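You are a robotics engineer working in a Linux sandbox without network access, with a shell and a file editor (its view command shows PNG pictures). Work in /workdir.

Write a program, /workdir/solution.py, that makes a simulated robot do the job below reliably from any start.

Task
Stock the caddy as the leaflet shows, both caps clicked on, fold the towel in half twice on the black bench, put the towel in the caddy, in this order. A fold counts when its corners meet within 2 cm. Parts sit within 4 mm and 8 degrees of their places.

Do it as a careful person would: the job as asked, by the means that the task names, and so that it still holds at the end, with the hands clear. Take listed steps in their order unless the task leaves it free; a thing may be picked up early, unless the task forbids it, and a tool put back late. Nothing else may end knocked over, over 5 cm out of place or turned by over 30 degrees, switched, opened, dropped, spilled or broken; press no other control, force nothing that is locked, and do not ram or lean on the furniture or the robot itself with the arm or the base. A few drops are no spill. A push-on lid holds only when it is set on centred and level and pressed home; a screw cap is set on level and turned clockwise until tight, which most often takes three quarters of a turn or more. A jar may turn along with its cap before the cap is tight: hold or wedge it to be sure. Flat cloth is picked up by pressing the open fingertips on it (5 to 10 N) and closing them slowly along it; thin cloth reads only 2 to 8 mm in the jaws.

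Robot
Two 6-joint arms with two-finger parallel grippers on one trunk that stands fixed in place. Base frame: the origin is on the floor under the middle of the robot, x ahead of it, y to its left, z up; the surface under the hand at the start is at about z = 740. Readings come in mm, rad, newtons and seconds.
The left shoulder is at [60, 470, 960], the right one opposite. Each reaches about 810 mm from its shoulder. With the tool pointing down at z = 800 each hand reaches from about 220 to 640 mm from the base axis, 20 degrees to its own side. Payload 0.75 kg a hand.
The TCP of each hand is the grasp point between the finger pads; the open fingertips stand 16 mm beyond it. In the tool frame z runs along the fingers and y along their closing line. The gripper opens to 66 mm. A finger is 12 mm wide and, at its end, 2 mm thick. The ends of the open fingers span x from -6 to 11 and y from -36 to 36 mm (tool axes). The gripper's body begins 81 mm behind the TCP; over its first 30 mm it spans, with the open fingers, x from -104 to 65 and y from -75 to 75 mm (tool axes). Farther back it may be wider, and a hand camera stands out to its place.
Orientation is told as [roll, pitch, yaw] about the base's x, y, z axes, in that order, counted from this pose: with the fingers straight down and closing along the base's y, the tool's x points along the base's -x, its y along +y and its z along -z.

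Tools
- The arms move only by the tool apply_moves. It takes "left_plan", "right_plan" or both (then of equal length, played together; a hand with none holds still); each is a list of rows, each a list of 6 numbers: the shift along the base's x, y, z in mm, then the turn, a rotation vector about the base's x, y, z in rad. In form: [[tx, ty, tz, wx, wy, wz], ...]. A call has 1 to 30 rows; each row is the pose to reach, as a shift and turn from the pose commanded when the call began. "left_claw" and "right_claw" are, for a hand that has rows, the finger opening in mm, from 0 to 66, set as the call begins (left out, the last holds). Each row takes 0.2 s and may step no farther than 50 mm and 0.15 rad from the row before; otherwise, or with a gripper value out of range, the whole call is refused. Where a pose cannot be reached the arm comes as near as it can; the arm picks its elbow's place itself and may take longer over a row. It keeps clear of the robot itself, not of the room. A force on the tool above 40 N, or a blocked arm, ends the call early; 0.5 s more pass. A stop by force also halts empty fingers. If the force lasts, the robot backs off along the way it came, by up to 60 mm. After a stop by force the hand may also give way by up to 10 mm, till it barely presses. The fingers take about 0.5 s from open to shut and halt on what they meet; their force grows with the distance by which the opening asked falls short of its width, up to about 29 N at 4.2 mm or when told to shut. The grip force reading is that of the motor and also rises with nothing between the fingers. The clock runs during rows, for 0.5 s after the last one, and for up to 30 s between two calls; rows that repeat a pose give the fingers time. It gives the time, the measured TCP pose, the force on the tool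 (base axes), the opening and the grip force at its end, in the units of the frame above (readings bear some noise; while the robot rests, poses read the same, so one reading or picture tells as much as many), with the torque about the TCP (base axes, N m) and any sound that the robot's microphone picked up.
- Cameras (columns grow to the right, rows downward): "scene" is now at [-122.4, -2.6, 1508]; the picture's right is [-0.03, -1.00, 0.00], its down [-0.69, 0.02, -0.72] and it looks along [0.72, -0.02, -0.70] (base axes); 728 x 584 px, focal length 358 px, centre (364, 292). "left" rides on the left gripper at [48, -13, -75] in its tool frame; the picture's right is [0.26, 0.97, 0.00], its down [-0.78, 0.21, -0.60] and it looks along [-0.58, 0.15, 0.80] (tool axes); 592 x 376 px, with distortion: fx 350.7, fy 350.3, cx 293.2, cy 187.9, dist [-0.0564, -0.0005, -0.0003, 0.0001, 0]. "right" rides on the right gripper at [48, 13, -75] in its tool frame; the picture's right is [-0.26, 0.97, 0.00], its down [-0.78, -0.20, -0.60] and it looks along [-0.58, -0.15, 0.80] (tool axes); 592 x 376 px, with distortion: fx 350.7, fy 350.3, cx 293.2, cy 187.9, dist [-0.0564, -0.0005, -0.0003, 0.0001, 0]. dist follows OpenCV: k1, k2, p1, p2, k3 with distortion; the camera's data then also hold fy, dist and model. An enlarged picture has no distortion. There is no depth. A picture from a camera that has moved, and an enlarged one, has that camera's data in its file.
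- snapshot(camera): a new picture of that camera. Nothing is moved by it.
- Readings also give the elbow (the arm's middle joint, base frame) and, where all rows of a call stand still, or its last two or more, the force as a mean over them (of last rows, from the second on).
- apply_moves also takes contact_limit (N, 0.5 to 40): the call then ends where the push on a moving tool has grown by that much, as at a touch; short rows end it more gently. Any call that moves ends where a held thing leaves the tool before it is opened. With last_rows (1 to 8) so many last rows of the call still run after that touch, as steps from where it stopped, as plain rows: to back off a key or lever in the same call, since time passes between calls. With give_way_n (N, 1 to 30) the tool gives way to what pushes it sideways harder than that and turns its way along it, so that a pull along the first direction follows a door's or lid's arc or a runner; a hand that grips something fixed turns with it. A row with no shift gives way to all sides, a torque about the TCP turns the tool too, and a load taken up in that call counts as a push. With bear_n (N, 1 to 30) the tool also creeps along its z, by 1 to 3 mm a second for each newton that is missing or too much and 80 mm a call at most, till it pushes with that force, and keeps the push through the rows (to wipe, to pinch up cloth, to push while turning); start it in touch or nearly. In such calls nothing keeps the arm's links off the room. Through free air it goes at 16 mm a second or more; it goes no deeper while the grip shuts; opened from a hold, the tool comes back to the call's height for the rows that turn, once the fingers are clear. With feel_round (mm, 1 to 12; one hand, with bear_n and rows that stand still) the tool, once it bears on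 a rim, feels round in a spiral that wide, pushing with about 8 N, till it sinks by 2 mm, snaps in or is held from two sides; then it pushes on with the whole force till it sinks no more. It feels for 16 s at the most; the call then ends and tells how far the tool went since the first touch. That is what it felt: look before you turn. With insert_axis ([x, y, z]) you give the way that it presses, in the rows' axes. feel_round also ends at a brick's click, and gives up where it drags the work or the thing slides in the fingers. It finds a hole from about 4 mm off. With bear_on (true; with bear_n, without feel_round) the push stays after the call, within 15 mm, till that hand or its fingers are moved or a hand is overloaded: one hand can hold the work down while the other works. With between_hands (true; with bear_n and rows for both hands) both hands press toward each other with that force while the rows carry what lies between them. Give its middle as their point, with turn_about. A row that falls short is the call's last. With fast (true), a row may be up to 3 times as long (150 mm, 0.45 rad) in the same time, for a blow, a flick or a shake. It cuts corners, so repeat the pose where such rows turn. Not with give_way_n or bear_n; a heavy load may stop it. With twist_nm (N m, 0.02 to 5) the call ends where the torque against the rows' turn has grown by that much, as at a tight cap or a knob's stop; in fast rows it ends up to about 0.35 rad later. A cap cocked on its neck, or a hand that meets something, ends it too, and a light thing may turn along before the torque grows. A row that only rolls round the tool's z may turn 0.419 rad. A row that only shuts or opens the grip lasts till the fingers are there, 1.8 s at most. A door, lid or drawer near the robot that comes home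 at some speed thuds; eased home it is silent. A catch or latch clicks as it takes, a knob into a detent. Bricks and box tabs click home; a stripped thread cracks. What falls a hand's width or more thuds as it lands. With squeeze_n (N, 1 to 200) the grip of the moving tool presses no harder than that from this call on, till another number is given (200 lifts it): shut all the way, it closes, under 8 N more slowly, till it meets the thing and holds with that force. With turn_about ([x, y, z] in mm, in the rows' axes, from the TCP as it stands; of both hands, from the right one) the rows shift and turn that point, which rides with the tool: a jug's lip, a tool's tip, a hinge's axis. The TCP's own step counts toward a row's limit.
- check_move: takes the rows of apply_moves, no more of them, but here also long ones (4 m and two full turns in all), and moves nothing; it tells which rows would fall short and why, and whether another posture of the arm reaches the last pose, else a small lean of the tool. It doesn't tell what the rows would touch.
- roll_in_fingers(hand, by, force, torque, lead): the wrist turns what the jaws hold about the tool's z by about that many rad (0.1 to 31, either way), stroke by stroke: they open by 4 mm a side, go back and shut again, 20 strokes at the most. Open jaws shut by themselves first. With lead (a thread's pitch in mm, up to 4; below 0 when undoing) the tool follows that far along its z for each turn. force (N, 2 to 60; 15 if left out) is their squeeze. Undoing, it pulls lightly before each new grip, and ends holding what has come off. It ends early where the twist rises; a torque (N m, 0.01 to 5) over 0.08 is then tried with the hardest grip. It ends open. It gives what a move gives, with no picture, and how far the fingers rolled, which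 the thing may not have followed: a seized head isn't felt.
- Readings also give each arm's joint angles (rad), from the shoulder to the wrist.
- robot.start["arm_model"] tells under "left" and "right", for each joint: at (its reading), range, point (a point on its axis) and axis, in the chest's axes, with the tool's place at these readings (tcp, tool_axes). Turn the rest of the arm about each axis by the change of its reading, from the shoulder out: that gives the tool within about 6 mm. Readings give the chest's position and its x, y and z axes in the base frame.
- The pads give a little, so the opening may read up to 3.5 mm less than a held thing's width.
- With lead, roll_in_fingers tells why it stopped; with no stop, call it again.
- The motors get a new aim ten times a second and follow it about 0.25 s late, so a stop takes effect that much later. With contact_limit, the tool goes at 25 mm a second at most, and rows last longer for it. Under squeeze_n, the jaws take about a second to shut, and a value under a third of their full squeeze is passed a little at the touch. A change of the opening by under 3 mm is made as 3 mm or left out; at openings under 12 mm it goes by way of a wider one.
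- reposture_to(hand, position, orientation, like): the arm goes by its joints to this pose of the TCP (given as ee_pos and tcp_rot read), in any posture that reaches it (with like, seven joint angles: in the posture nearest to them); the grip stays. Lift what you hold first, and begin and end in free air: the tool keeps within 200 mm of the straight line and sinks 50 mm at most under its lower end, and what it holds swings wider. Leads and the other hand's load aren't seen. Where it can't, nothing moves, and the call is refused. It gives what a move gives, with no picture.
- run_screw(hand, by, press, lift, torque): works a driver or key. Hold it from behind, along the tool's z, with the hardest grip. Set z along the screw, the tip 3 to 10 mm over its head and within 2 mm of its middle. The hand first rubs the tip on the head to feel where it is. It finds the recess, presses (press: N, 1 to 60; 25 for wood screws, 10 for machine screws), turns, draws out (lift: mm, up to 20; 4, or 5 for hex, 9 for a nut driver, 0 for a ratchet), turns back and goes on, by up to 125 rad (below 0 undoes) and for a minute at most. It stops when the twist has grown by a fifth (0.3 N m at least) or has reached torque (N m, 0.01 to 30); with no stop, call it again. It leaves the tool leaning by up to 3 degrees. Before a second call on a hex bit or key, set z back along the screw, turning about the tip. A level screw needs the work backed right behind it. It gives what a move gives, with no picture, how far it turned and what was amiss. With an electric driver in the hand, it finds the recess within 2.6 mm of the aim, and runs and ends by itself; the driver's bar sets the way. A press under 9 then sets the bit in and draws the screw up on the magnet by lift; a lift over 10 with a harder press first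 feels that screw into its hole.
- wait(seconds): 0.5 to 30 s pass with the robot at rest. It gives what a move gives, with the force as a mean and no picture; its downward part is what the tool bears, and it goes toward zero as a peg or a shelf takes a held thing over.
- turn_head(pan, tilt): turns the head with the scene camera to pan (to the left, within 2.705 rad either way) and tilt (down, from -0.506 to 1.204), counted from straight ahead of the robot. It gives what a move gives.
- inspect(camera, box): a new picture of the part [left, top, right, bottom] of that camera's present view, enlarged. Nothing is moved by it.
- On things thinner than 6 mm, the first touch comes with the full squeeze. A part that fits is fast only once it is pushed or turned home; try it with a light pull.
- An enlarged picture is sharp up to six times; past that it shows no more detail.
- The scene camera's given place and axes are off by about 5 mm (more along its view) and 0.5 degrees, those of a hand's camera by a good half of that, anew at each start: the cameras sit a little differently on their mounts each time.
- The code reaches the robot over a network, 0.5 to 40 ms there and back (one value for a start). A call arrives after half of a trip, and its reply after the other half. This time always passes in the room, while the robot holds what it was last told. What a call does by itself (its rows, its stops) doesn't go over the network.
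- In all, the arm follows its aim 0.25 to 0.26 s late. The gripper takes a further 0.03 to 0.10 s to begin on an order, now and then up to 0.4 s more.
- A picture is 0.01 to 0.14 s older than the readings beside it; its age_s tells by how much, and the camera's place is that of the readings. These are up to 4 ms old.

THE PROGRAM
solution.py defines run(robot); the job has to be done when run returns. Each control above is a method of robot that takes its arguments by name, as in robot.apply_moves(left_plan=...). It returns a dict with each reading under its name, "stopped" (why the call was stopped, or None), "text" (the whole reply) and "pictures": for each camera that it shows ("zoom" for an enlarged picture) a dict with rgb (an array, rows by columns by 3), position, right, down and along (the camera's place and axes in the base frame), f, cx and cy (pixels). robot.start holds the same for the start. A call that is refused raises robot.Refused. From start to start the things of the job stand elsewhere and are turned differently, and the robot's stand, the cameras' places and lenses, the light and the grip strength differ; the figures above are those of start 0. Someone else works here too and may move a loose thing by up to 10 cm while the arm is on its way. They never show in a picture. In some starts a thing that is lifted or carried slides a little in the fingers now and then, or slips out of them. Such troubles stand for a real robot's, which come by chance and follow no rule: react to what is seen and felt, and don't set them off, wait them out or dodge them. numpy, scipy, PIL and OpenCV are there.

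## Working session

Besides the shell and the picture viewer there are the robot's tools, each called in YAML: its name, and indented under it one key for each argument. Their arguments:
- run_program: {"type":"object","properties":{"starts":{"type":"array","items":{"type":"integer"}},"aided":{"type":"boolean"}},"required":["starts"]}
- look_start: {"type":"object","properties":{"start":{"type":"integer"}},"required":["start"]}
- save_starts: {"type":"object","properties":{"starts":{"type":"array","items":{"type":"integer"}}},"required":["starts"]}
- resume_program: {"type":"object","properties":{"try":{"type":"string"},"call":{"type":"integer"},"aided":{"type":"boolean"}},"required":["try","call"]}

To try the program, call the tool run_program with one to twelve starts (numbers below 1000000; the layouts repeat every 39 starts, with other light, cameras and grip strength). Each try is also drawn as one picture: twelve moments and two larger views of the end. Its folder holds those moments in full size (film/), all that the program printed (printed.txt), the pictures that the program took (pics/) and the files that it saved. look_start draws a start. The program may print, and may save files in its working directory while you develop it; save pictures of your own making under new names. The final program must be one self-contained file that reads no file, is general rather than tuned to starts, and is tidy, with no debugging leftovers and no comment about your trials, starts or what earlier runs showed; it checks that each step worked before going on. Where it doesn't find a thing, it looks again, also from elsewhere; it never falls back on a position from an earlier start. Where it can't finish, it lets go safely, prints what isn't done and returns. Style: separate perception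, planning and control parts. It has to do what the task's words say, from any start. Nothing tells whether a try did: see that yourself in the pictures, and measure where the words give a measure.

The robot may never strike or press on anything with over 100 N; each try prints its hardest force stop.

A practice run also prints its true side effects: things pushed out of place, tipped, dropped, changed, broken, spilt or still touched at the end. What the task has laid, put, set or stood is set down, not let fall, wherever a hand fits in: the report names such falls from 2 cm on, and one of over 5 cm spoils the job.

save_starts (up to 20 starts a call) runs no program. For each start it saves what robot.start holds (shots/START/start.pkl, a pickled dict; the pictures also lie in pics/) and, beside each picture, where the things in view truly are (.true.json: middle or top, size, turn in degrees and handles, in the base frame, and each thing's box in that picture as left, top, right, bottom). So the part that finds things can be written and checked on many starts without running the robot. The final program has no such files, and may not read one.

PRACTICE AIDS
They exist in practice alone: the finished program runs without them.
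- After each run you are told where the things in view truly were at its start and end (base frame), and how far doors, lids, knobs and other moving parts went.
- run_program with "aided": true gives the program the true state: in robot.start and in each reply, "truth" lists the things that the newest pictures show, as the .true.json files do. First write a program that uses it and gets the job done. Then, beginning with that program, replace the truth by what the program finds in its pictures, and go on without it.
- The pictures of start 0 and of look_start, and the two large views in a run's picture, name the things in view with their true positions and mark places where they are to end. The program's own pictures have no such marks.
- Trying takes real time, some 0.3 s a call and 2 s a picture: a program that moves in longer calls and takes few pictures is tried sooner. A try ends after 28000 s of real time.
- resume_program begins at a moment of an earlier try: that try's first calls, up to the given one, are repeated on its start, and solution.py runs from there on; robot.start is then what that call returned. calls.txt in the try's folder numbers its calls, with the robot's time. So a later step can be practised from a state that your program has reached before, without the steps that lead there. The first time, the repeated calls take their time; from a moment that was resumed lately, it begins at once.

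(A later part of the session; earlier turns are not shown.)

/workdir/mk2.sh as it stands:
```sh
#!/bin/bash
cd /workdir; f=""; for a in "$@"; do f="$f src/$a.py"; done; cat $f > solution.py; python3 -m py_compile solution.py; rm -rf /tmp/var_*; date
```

```bash
cd /workdir && ls && ls runs | tail -5 && cat mk3.sh && wc -l src/*.py && cat src/x_v.py && cat src/dev.py
```

```text
__pycache__
dev
mk.sh
mk2.sh
mk3.sh
pics
runs
shots
solution.py
src
start0
tmp
057_start1
058_start1
059_start1
060_start1
061_start1
#!/bin/bash
cd /workdir; ./mk2.sh a_geom b_view c_fit d_hand e_things f_eyes dev k_kin m_plan p_ctl q_parts "$@"; python3 -m pyflakes solution.py 2>/dev/null | head
    73 src/a_geom.py
    60 src/b_view.py
   194 src/c_fit.py
    44 src/d_hand.py
    82 src/dev.py
   283 src/e_things.py
    72 src/f_eyes.py
    83 src/k_kin.py
   153 src/m_plan.py
    93 src/old_e_things.py
   168 src/old_p_ctl.py
   189 src/p_ctl.py
   531 src/q_parts.py
   290 src/r_cloth.py
    73 src/s_job.py
     7 src/x_a.py
    31 src/x_b.py
    73 src/x_c.py
    74 src/x_d.py
    21 src/x_dir.py
    48 src/x_e.py
    44 src/x_fold1.py
    15 src/x_g.py
     6 src/x_j.py
    25 src/x_k.py
    57 src/x_lib.py
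    78 src/x_mid.py
    21 src/x_p.py
    35 src/x_pinch.py
    49 src/x_pk.py
    16 src/x_s.py
    31 src/x_scoop.py
     7 src/x_u.py
     2 src/x_v.py
     5 src/x_w.py
  3033 total
B={}
VARS=[{"sw":1}]
import json, pickle, time, os
_LOG = None
TRUTH = []
def dev_log(*a):
    global _LOG
    if _LOG is None: _LOG = open('log.txt', 'w')
    def f(x):
        if isinstance(x, (np.ndarray, float, np.floating)): return np.round(x, 1 if np.abs(x).max(initial=0) > 20 else 2).tolist()
        if isinstance(x, (list, tuple)): return [f(y) for y in x]
        return x
    print(*[f(x) for x in a], file=_LOG, flush=True)
def dev_call(rig, control, arguments, reply):
    rig.calls += 1
    if 'truth' in reply: TRUTH[:] = reply['truth']
    if 'left_ee_pos' in reply:
        extra = [l for l in reply['text'].split('\n') if not l.startswith(('left_', 'right_', 'chest', 'head', 'time', 'left j', 'right j', 'stops so'))]
        opts = {k: v for k, v in arguments.items() if not k.endswith('plan') and k not in ('like', 'position', 'orientation')}
        hs = [h for h in SIDES if h + '_plan' in arguments or arguments.get('hand') == h]
        dev_log(' #', rig.calls, reply['time_s'], control[:5], *[x for h in hs for x in (h[0].upper(), reply[h + '_ee_pos'], 'F', reply[h + '_force'], 'op', reply[h + '_opening'])], opts or '', extra or '')
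    for name, pic in reply.get('pictures', {}).items():
        os.makedirs('p', exist_ok=True)
        cv2.imwrite(f'p/{rig.calls:03d}_{name}.png', pic['rgb'][:, :, ::-1])
        d = {k: np.asarray(v).tolist() for k, v in pic.items() if k != 'rgb'}
        d['readings'] = {k: v for k, v in rig.readings.items() if k.startswith(('left_', 'right_'))}
        d['camera'] = arguments.get('camera'); d['truth'] = reply.get('truth')
        json.dump(d, open(f'p/{rig.calls:03d}_{name}.json', 'w'))
def truth(name, key=None): return [t for t in TRUTH if t['name'] == name and (key is None or key in t)]
def variant(n, tag):
    for i in range(999):
        try: os.makedirs(f'/tmp/var_{tag}/{i}'); return i % n
        except FileExistsError: pass
def dev_zoom(rig, pts):
    c = rig.robot.start['pictures'].get('scene') or rig.call('snapshot', camera='scene')['pictures']['scene']
    d = np.array(pts, float) - c['position']; z = d @ c['along']
    u = np.stack([c['cx'] + c['f'] * (d @ c['right']) / z, c['cy'] + c['f'] * (d @ c['down']) / z], -1)
    rig.call('inspect', camera='scene', box=[int(x) for x in (*np.maximum(u.min(0), 0), *np.minimum(u.max(0), (728, 584)))])

NAMES={'brush':'round brush','red tape':'red tape roll','blue tape':'blue tape roll','bag roll':'waste bag roll','cap':'peg cap'}
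def dev_near(kind,p):
    T=truth(NAMES[kind.name],'centre')
    if not T: return None,None
    t=min(T,key=lambda t:norm((np.array(t['centre'])-p)[:2])); return at_height(t['centre'],t['centre'][2]-t['size'][2]/2),t['tilt']
def dev_part(tag,arm,s,guess):
    f,tilt=dev_near(s.kind,s.foot)
    dev_log(tag,s.kind.name,s.foot,'d',s.foot-guess,'q',s.share,s.contrast,s.seen,'tilt',round(np.degrees(s.pose.tilt),1),*(('ERR',s.foot-f,tilt) if f is not None else ()))
def dev_held(arm,view,s):
    p=view.tool.inverse()@s.pose
    dev_log('held',s.kind.name,p.origin,'d',p.origin-arm.held.pose.origin,'dax',np.degrees(p.axes[:,2]-arm.held.pose.axes[:,2]),'q',s.share,s.contrast,s.seen,'true',*dev_near(s.kind,s.foot))
def dev_caddy(tag,s,guess=None):
    if s is None: return
    t=truth('caddy','top')
    dev_log(tag,s.foot,'yaw',round(np.degrees(heading(s.pose.axes[:,0])),1),'tilt',round(np.degrees(s.pose.tilt),1),'q',s.share,s.contrast,s.seen,*(('d',s.pose(THICK_PEG)-guess(THICK_PEG)) if guess else ()),*(('true',t[0]['top'],t[0]['yaw']) if t else ()))
def dev_true(seat):
    t=truth('caddy','top')
    if not t: return
    P=Pose(at_height(t[0]['top'],740),turn(np.radians(t[0]['yaw']+90)*UP)); f,tilt=dev_near(seat.kind,P(seat.foot))
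    if f is not None: dev_log('true miss',P.inverse()(f)-seat.foot,tilt)
def dev_leaflet(rig):
    dev_zoom(rig,[[700,-100,740],[700,-600,740],[850,-100,1020],[850,-600,1020]]); dev_log('LEAFLET',rig.calls)
def dev_corners():
    t=truth('towel'); return np.array(t[0]['own_corners']) if t else None
def dev_spread(C): return round(max(norm((a-b)[:2]) for a in C for b in C))
def dev_towel(t):
    dev_log('towel',t.middle,t.length,t.width,round(t.area/402/297,2),'corners',*[t.corner(a,b)[:2] for a,b in((-1,1),(-1,-1),(1,-1),(1,1))],'true',dev_corners())
def dev_hang(rig,arm,c):
    dev_zoom(rig,[c+[-120,170,0],c+[-120,-170,0],c+[200,170,300],c+[200,-170,300]])
    C=dev_corners()
    if C is not None: dev_log('hang',arm.opening,(C-arm.pose()[0]).round())
def dev_bench(rig): dev_zoom(rig,[[200,550,740],[200,-550,740],[800,550,800],[800,-550,800]]); dev_log('PICF',rig.calls)
def dev_variant():
    v=variant(len(VARS),'k'); dev_log('VARIANT',v); P.update(VARS[v]); dev_log('RES',*[x for k,x in VARS[v].items() if k not in B or B[k]!=x])
    for k,x in VARS[v].items():
        if '.' in k: setattr(globals()[k.split('.')[0]+'_PINCH'],k.split('.')[1],x)
def dev_rep(tag,rig,flip=False):
    H=dev_corners(); dev_log('PIC'+tag,rig.calls)
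    if H is not None: dev_log('RES',tag,dev_spread(H),((H-H[1])*(-1 if flip else 1))[[0,2,3],:2].round())
def dev_step(name,job):
    rig=job.rig; D=dev_corners()
    if name==LEAFLET[-1].name: t=job.stocker.towel; dev_log('RES stocked',round(rig.readings['time_s']),round(t.length),round(t.width))
    if 'first' in name and D is not None: dev_log('RES F1',(D[3]-D[0])[:2],(D[2]-D[1])[:2]); dev_log('PIC1',rig.calls)
    if 'second' in name: dev_rep('2',rig)
    if 'in the caddy' in name: dev_rep('3',rig,True)
```

```bash
cd /workdir && cat src/r_cloth.py
```

```text
TOWEL_SIZES = [(410, 305), (410, 148), (210, 160)]


class Pinch:
    """A way to take up cloth: the opening, the push, the fingers' tilt toward the cloth, how far in from
    the edge the inner finger stands, how far the hand goes inward as it shuts, and the least and most it then holds."""

    def __init__(self, opening, force, tilt, reach, sweep, least, most):
        self.opening, self.force, self.tilt = opening, force, tilt
        self.reach, self.sweep, self.least, self.most = reach, sweep, least, most


RIDGE_PINCH = Pinch(54, 5, 0.0, 0, 0, 1.5, 7.5)
END_PINCH = Pinch(60, 12, 0.105, 46, 0, 5.5, 30)
STACK_PINCH = Pinch(66, 12, 0.26, 48, 28, 7.5, 30)
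P = dict(off=0, y=150, inset=67, twist=0, back=6.5, gain=1.45, side=-0.5, arc=65, late=52, low=30, at=62, release=26, tilt=-25, cock=None, rel=None, stroke=0, open=40, rise=0, high=128, mid=10, end=30, pn=6, f1a=0.75, f1b=0.85, f1m=0.5, unp=3, aside=50, f1z=7, f1s=22)  # dev


class Folder:
    """Folds the towel and lays it in the tray."""

    def __init__(self, rig, eyes, hands, stocker):
        self.rig, self.eyes, self.hands, self.stocker = rig, eyes, hands, stocker
        self.known = self.turned = self.stowed = False
        self.folds = self.misses = self.smoothings = 0
        self.holding = []

    def see(self):
        """The towel, as the scene camera sees it from close; its area tells how often it is folded."""
        self.hands.park(*self.rig.arms.values())
        rough = Towel(self.stocker.bench_view())
        folds = int(np.clip(np.round(np.log2(TOWEL_LENGTH * TOWEL_WIDTH / rough.area)), 0, 2))
        view = self.eyes.scene(rough.outline.min(0) - [45, 45, 30], rough.outline.max(0) + [45, 45, 30])
        towel = Towel(view, 2 ** folds)
        dev_towel(towel)  # dev
        return towel, folds

    def guide(self, paths, speed, **options):
        """Lead the fingertips through waypoints."""
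        self.rig.travel({arm: [(tips - fingertip(axes), axes) for tips, axes in path] for arm, path in paths.items()},
                        speed, **options)

    def hover(self, spots, opening):
        """Bring the open fingertips to rest just over spots on the towel."""
        targets = {arm: (tips + 13 * UP - fingertip(axes), axes) for arm, (tips, axes) in spots.items()}
        paths = {}
        for arm, (position, axes) in targets.items():
            here, now = arm.pose()
            paths[arm] = [(here + max(0.0, position[2] + 25 - here[2]) * UP, now),
                          (position + np.clip(here[2] - position[2], 25, 60) * UP, axes), (position, axes)]
        self.rig.travel(paths,
                        **{f"{arm.side}_claw": float(opening) for arm in spots})
        self.rig.settle(targets, 2.0, 2)

    def edge_by_hand(self, arm, edge, outward, layers):
        """A point of the towel's edge that the arm expects here, as its camera finds it."""
        found = Towel(self.eyes.hand(arm), layers).edge(edge, outward, span=24)
        dev_log("edge", arm.side, found, "d", (found - edge) @ outward)  # dev
        return found

    def corrections(self, edges, layers):
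        """Hover over edges, each a point, its outward direction and the hand's yaw; tells how far off they are."""
        self.hover({arm: (point + 2 * UP, arm.chain.reaching(point + 40 * UP, yaw)) for arm, (point, _, yaw) in edges.items()}, 40)
        return {arm: (self.edge_by_hand(arm, point, outward, layers) - point) * [1, 1, 0]
                for arm, (point, outward, _) in edges.items()}

    def pinch(self, spots, way, inward=np.zeros(3)):
        """Press the fingertips on the spots below them and shut them slowly."""
        rig, arms = self.rig, list(spots)
        pressing = {"bear_n": way.force + 3 * min(self.misses, 2), "insert_axis": DOWN}
        rig.settle({arm: (tips + 10 * UP - fingertip(axes), axes) for arm, (tips, axes) in spots.items()}, 1.5, 3)
        self.guide({arm: [spot] for arm, spot in spots.items()}, 60)
        rig.stay(arms, 5, **pressing)
        dev_log("pressed", *[arm.pose()[0] + fingertip(axes) - tips for arm, (tips, axes) in spots.items()]); self.pe = [arm.pose()[0] + fingertip(axes) - tips for arm, (tips, axes) in spots.items()]  # dev
        rig.send({arm: [(arm.aim[0] + inward * way.sweep * row / 8, arm.aim[1]) for row in range(1, 9)] for arm in arms},
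                 squeeze_n=6, **pressing, **{f"{arm.side}_claw": 0.0 for arm in arms})
        self.holding = list(arms)
        rig.claw(arms, 0, 2, squeeze_n=200, **pressing)
        self.holding.sort(key=lambda arm: -arm.opening)
        grips = {arm: arm.pose()[0] + fingertip(axes) for arm, (_, axes) in spots.items()}
        self.guide({arm: [(grips[arm] + 25 * UP + 8 * inward, axes)] for arm, (_, axes) in spots.items()}, 60)
        dev_log("RES op", *[arm.opening for arm in arms])  # dev
        if not all(way.least < arm.opening < way.most for arm in arms):
            self.misses += min(arm.opening for arm in arms) < way.least
            self.guide({arm: [(grips[arm] + P["unp"] * UP, axes)] for arm, (_, axes) in spots.items()}, 60)
            self.release(way.opening)
            raise Failure("the fingers did not catch the towel cleanly")
        self.misses = 0
        for arm in arms:
            rig.anchor(arm)

    def take_edge(self, arm, edge, outward, layers, way):
        """Pinch up all layers at a point of the edge, one finger on the bench; gives that point as the arm reads it."""
        yaw = heading(outward) + np.pi / 2
        yaw += np.pi * (np.cos(yaw - arm.chain.outward(edge)) < 0)
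        tilt = turn(way.tilt * np.cross(UP, outward))

        def spot(edge):
            tips = at_height(edge - outward * (way.reach - way.opening / 2 * np.cos(way.tilt)),
                             BENCH + max(way.opening / 2 * np.sin(way.tilt), 4.5 * layers))
            return tips, arm.chain.leaning(tips, yaw, tilt)

        self.hover({arm: spot(edge)}, way.opening)
        edge = self.edge_by_hand(arm, edge, outward, layers)
        self.pinch({arm: spot(edge)}, way, -outward)
        return edge

    def release(self, opening, stroke=np.zeros(3)):
        """Open the fingers and stroke the pinched cloth flat with the inner one as they leave.

        Of two hands, the one that pinched up more goes first, past the towel's edge: the other keeps
        the towel from coming along if it has caught on a fingertip.
        """
        arms = list(self.holding)
        for arm in arms:
            self.rig.claw([arm], opening, 2)
            self.holding.remove(arm)
            position, axes = arm.pose()
            aside = P["aside"] * axes[:, 0] * [1, 1, 0] * (len(arms) > 1)
            off = stroke + 12 * unit(stroke) + 25 * UP
            self.rig.travel({arm: [(position + step, axes) for step in (stroke, off + aside)]}, 110)
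            if self.holding:
                self.unhook(arm, self.holding[0], position + fingertip(axes))
            self.rig.travel({arm: [(arm.pose()[0] + 35 * UP, arm.pose()[1])]}, 110, **{f"{arm.side}_claw": 60.0})
        self.hands.park(*arms)

    def unhook(self, arm, holder, spot):
        """While the towel tugs at an open hand, pull along its closing line, to peel the cloth off either pad."""
        inward = unit((holder.pose()[0] - spot) * [1, 1, 0])
        for swing in (1.2, -1.2):
            tug = (np.array(arm.read("force")) - holder.read("force")) @ inward
            dev_log("RES tug", tug)  # dev
            if tug < 19:
                return
            axes = arm.chain.reaching(spot, heading(inward) + swing * P.get("sw", 1) * SIDES[arm.side])
            self.guide({arm: [(at_height(spot, BENCH + 30), axes)]}, 100)
            self.guide({arm: [(at_height(spot - far * inward, BENCH + 45), axes) for far in (20, 60)]}, 80)

    def drop(self, arm):
        """Let go of the cloth, if the hand has it, from low down."""
        position, axes = arm.pose()
        if arm in self.holding:
            self.holding.remove(arm)
            self.rig.move(arm, at_height(position, min(position[2], BENCH + 60)), speed=80)
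            self.rig.claw([arm], 44, 2)

    def rub(self, spots, shift, angle=0.0):
        """Press the open fingertips on spots of the towel, and slide or turn it under them."""
        pressing = {"bear_n": P["pn"], "insert_axis": DOWN}
        self.hover(spots, 60)
        self.guide({arm: [spot] for arm, spot in spots.items()}, 60)
        self.rig.stay(list(spots), 5, **pressing)
        shares = np.linspace(0, 0.5, 17 if angle else 6)[1:]
        for _ in range(2):
            self.rig.send({arm: [(arm.aim[0] + share * shift, turn(share * angle * UP) @ arm.aim[1]) for share in shares]
                           for arm in spots}, **pressing)
        self.rig.follow({arm: [(arm.pose()[0] + 40 * UP, arm.pose()[1])] for arm in spots})
        self.hands.park(*spots)

    def smooth(self, towel):
        """Draw a pleat out of the open towel, by one half of it."""
        if TOWEL_LENGTH - towel.length > TOWEL_WIDTH - towel.width:
            way, size, whole, asides = towel.left, towel.length, TOWEL_LENGTH, {self.rig.left: 0}
        else:
            way, size, whole = towel.ahead * (1 if towel.middle[0] < 440 else -1), towel.width, TOWEL_WIDTH
            asides = {arm: 135 * SIDES[arm.side] for arm in self.rig.arms.values()}
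        shift, spots = min(whole + 22 - size, 120) * way, {}
        for arm, aside in asides.items():
            tips = at_height(arm.offset(towel.middle + (size / 2 - 45) * way + aside * towel.left), towel.top)
            spots[arm] = tips, max((arm.chain.leaning(at, 0.0) for at in (tips, tips + shift)), key=lambda axes: axes[2, 2])
        self.rub(spots, shift)

    def fold_lengthwise(self, towel):
        """Lift the towel by its middle line with both hands, and lay it down doubled."""
        arms = list(self.rig.arms.values())
        front = min(towel.corner(-1, 1)[0], towel.corner(-1, -1)[0], self.stocker.caddy(-TRAY_HALF[0] * along(0))[0] - 8)
        crest = vec(max(370.0, front + 20), P["y"], BENCH + P["f1z"])
        handy = 1 if towel.middle[0] < 413 else -1
        edges, inward, hems, spots, paths = {}, {}, {}, {}, {}
        for arm in arms:
            side = SIDES[arm.side]
            edges[arm], ahead = towel.midway(towel.corner(-1, side), towel.corner(1, side))
            inward[arm] = side * np.cross(ahead, UP)
            hems[arm] = towel.edge(towel.corner(handy, side) + 30 * inward[arm], handy * ahead), handy * ahead
        shifts = self.corrections({arm: (arm.offset(hem), way, heading(inward[arm])) for arm, (hem, way) in hems.items()}, 1)
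        dev_log("RES sh", *[round(s[0], 1) for s in shifts.values()])  # dev
        for arm, (hem, _) in hems.items():
            edges[arm] = towel.edge(edges[arm], -inward[arm]) + arm.offset(hem) - hem + shifts[arm] + P["off"] * towel.ahead
            tips = at_height(edges[arm] + 16 * inward[arm], towel.top + 1)
            spots[arm] = tips, arm.chain.leaning(tips, heading(inward[arm]))
        self.hover(spots, RIDGE_PINCH.opening)
        for arm, (tips, axes) in spots.items():
            found = self.edge_by_hand(arm, edges[arm], -inward[arm], 1)
            spots[arm] = tips + (found - edges[arm]) * [1, 1, 0], axes
        self.pinch(spots, RIDGE_PINCH)
        for arm, (tips, axes) in spots.items():
            side = SIDES[arm.side]
            end = at_height(arm.offset(crest + [0, side * (TOWEL_LENGTH / 2 - 17), 0]), crest[2])
            paths[arm] = [(at_height(tips, 900), arm.chain.leaning(at_height(tips, 900), heading(inward[arm])))]
            for share in np.linspace(0, 1, 12):
                tips = end + [155 * (1 - share), 0, 145 * (1 - share) ** 1.25]
                paths[arm].append((tips, arm.chain.leaning(tips, -side * np.pi / 2, turn([0, -np.interp(share, [0, P["f1m"], 1], [P["f1a"], P["f1b"], 0.7]), 0]))))
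        self.guide({arm: path[:2] for arm, path in paths.items()}, 120)
        self.guide({arm: path[2:] for arm, path in paths.items()}, 80)
        self.release(24, -P["f1s"] * along(0))

    def fold_across(self, strip):
        """Carry the strip's left end over onto its right end."""
        arm, way = self.rig.left, END_PINCH
        hems = [strip.edge(strip.corner(1, side) - 35 * side * strip.left, strip.ahead) for side in (1, -1)]
        left = unit(hems[0] - hems[1])
        ahead = np.cross(left, UP)
        moving, lying = (strip.edge(hem + 35 * side * left - P["inset"] * ahead, side * left) for hem, side in zip(hems, (1, -1)))
        goal = arm.offset(lying)
        goal = goal + self.corrections({arm: (goal, -left, heading(ahead))}, 2)[arm]
        self.take_edge(arm, arm.offset(moving), left, 2, way)
        rest = Towel(self.eyes.around(lying, 130, 10), 2)
        drawn = rest.edge(lying, -left, 20) - lying
        moved = P["gain"] * drawn + rest.edge(hems[1] + drawn, ahead) - (hems[1] + drawn) + ahead * (self.pe[0] @ ahead)
        b0 = dev_corners()[1]  # dev
        position, axes = arm.pose()
        start, end = position + fingertip(axes), at_height(goal + moved + (way.reach + P["back"]) * left + P["side"] * ahead, BENCH + P["low"])
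        landing = arm.chain.reaching(at_height(end - 30 * left, BENCH + 60), heading(ahead))
        swing = turn_of(landing @ axes.T)
        path = [(at_height(start + share * (end - start),
                           np.interp(share, [0, 0.15, 0.6, 1], [start[2], BENCH + P["arc"], BENCH + P["arc"], BENCH + P["late"]])),
                 turn(share * swing) @ axes) for share in np.linspace(0.05, 1, 20)]
        self.guide({arm: path}, 100)
        self.eyes.hand(arm); dev_log("PICL", self.rig.calls)  # dev
        b1 = b0  # dev
        self.rig.settle({arm: (path[-1][0] - fingertip(landing), landing)}, 1.5, 2)
        self.guide({arm: [(end, landing)]}, 60)
        err = arm.pose()[0] + fingertip(landing) - end  # dev
        self.release(44, -30 * left)
        self.eyes.around(lying, 110, 10); dev_log("RES mv", drawn[1].round(), moved[0].round(), "sl", (dev_corners()[1] - b1)[:2].round(), "pe", self.pe[0][:2].round(), "le", err[:2].round())  # dev

    def swivel(self, stack, angle):
        """Press on the folded towel and turn it where it lies."""
        arm = self.rig.left
        tips = at_height(arm.offset(stack.middle), stack.top)
        self.rub({arm: (tips, tool_axes(arm.chain.outward(tips) - angle / 2))}, np.zeros(3), angle)

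    def stow(self, stack):
        """Take the folded towel by its closed end and draw it over the rim into the tray."""
        arm, way, tray = self.stocker.arm, STACK_PINCH, self.stocker.caddy_by_arm()
        outward, drawn = -stack.left, -tray.axes[:, 1]
        edge = stack.edge((stack.corner(1, -1) + stack.corner(-1, -1)) / 2 + (P["at"] - 75) * stack.ahead, outward)
        self.take_edge(arm, arm.offset(edge), outward, 4, way)
        position, axes = arm.pose()
        start = position + fingertip(axes)
        dev_zoom(self.rig, [start + [150, 250, -40], start - [150, 100, -50]]); dev_log("PICA", self.rig.calls)  # dev
        last = TRAY_HALF[1] - P["end"]

        def over(far, height, tilt):
            return (at_height(tray.origin + far * drawn + (P["at"] - 75) * tray.axes[:, 0], BENCH + height),
                    turn(np.radians(tilt) * np.cross(UP, drawn)) @ tool_axes(heading(tray.axes[:, 0])))

        cock = P["tilt"] if P["cock"] is None else P["cock"]
        rel = cock if P["rel"] is None else P["rel"]
        path = [(at_height(start + 40 * outward, BENCH + 45), axes), over(-170, P["high"], P["tilt"]), over(P["mid"], P["high"], P["tilt"]),
                over(last - 12, 42, cock), over(last, TRAY_FLOOR + P["release"], cock), over(last, TRAY_FLOOR + P["release"], rel)]
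        self.guide({arm: path[:3]}, 110)
        dev_zoom(self.rig, [tray.origin + [150, 300, 0], tray.origin - [150, 130, -150]]); dev_log("PICH", self.rig.calls)  # dev
        self.guide({arm: path[3:]}, 80)
        dev_zoom(self.rig, [tray.origin + [150, 300, 0], tray.origin - [150, 130, -150]]); dev_log("PICB", self.rig.calls)  # dev
        self.release(P["open"])

    def advance(self):
        """One step toward the folded towel in the tray, and a look at what came of it."""
        self.stocker.track_caddy()
        towel, folds = self.see()
        if folds == 0 and self.smoothings < 3 and (towel.length < TOWEL_LENGTH - 15 or towel.width < TOWEL_WIDTH - 10):
            self.smoothings += 1
            self.smooth(towel)
        elif folds == 0:
            self.fold_lengthwise(towel)
        elif folds == 1:
            self.fold_across(towel)
        elif not self.turned:
            self.swivel(towel, np.pi)
            self.turned = True
        else:
            self.stow(towel)
        towel, folds = self.see()
        if folds == 2 and self.turned and not self.stowed and towel.middle[1] > -200: dev_rep("W", self.rig, True)  # dev
        self.stowed = folds == 2 and np.abs(self.stocker.caddy.inverse()(towel.middle)[:2]).max() < 50
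        dev_log("RES is", round(towel.length), round(towel.width))  # dev
        if not self.stowed and not np.allclose([towel.length, towel.width], TOWEL_SIZES[folds], atol=35):
            raise Failure(f"the towel measures {towel.length:.0f} by {towel.width:.0f} mm")
        self.folds = folds
```

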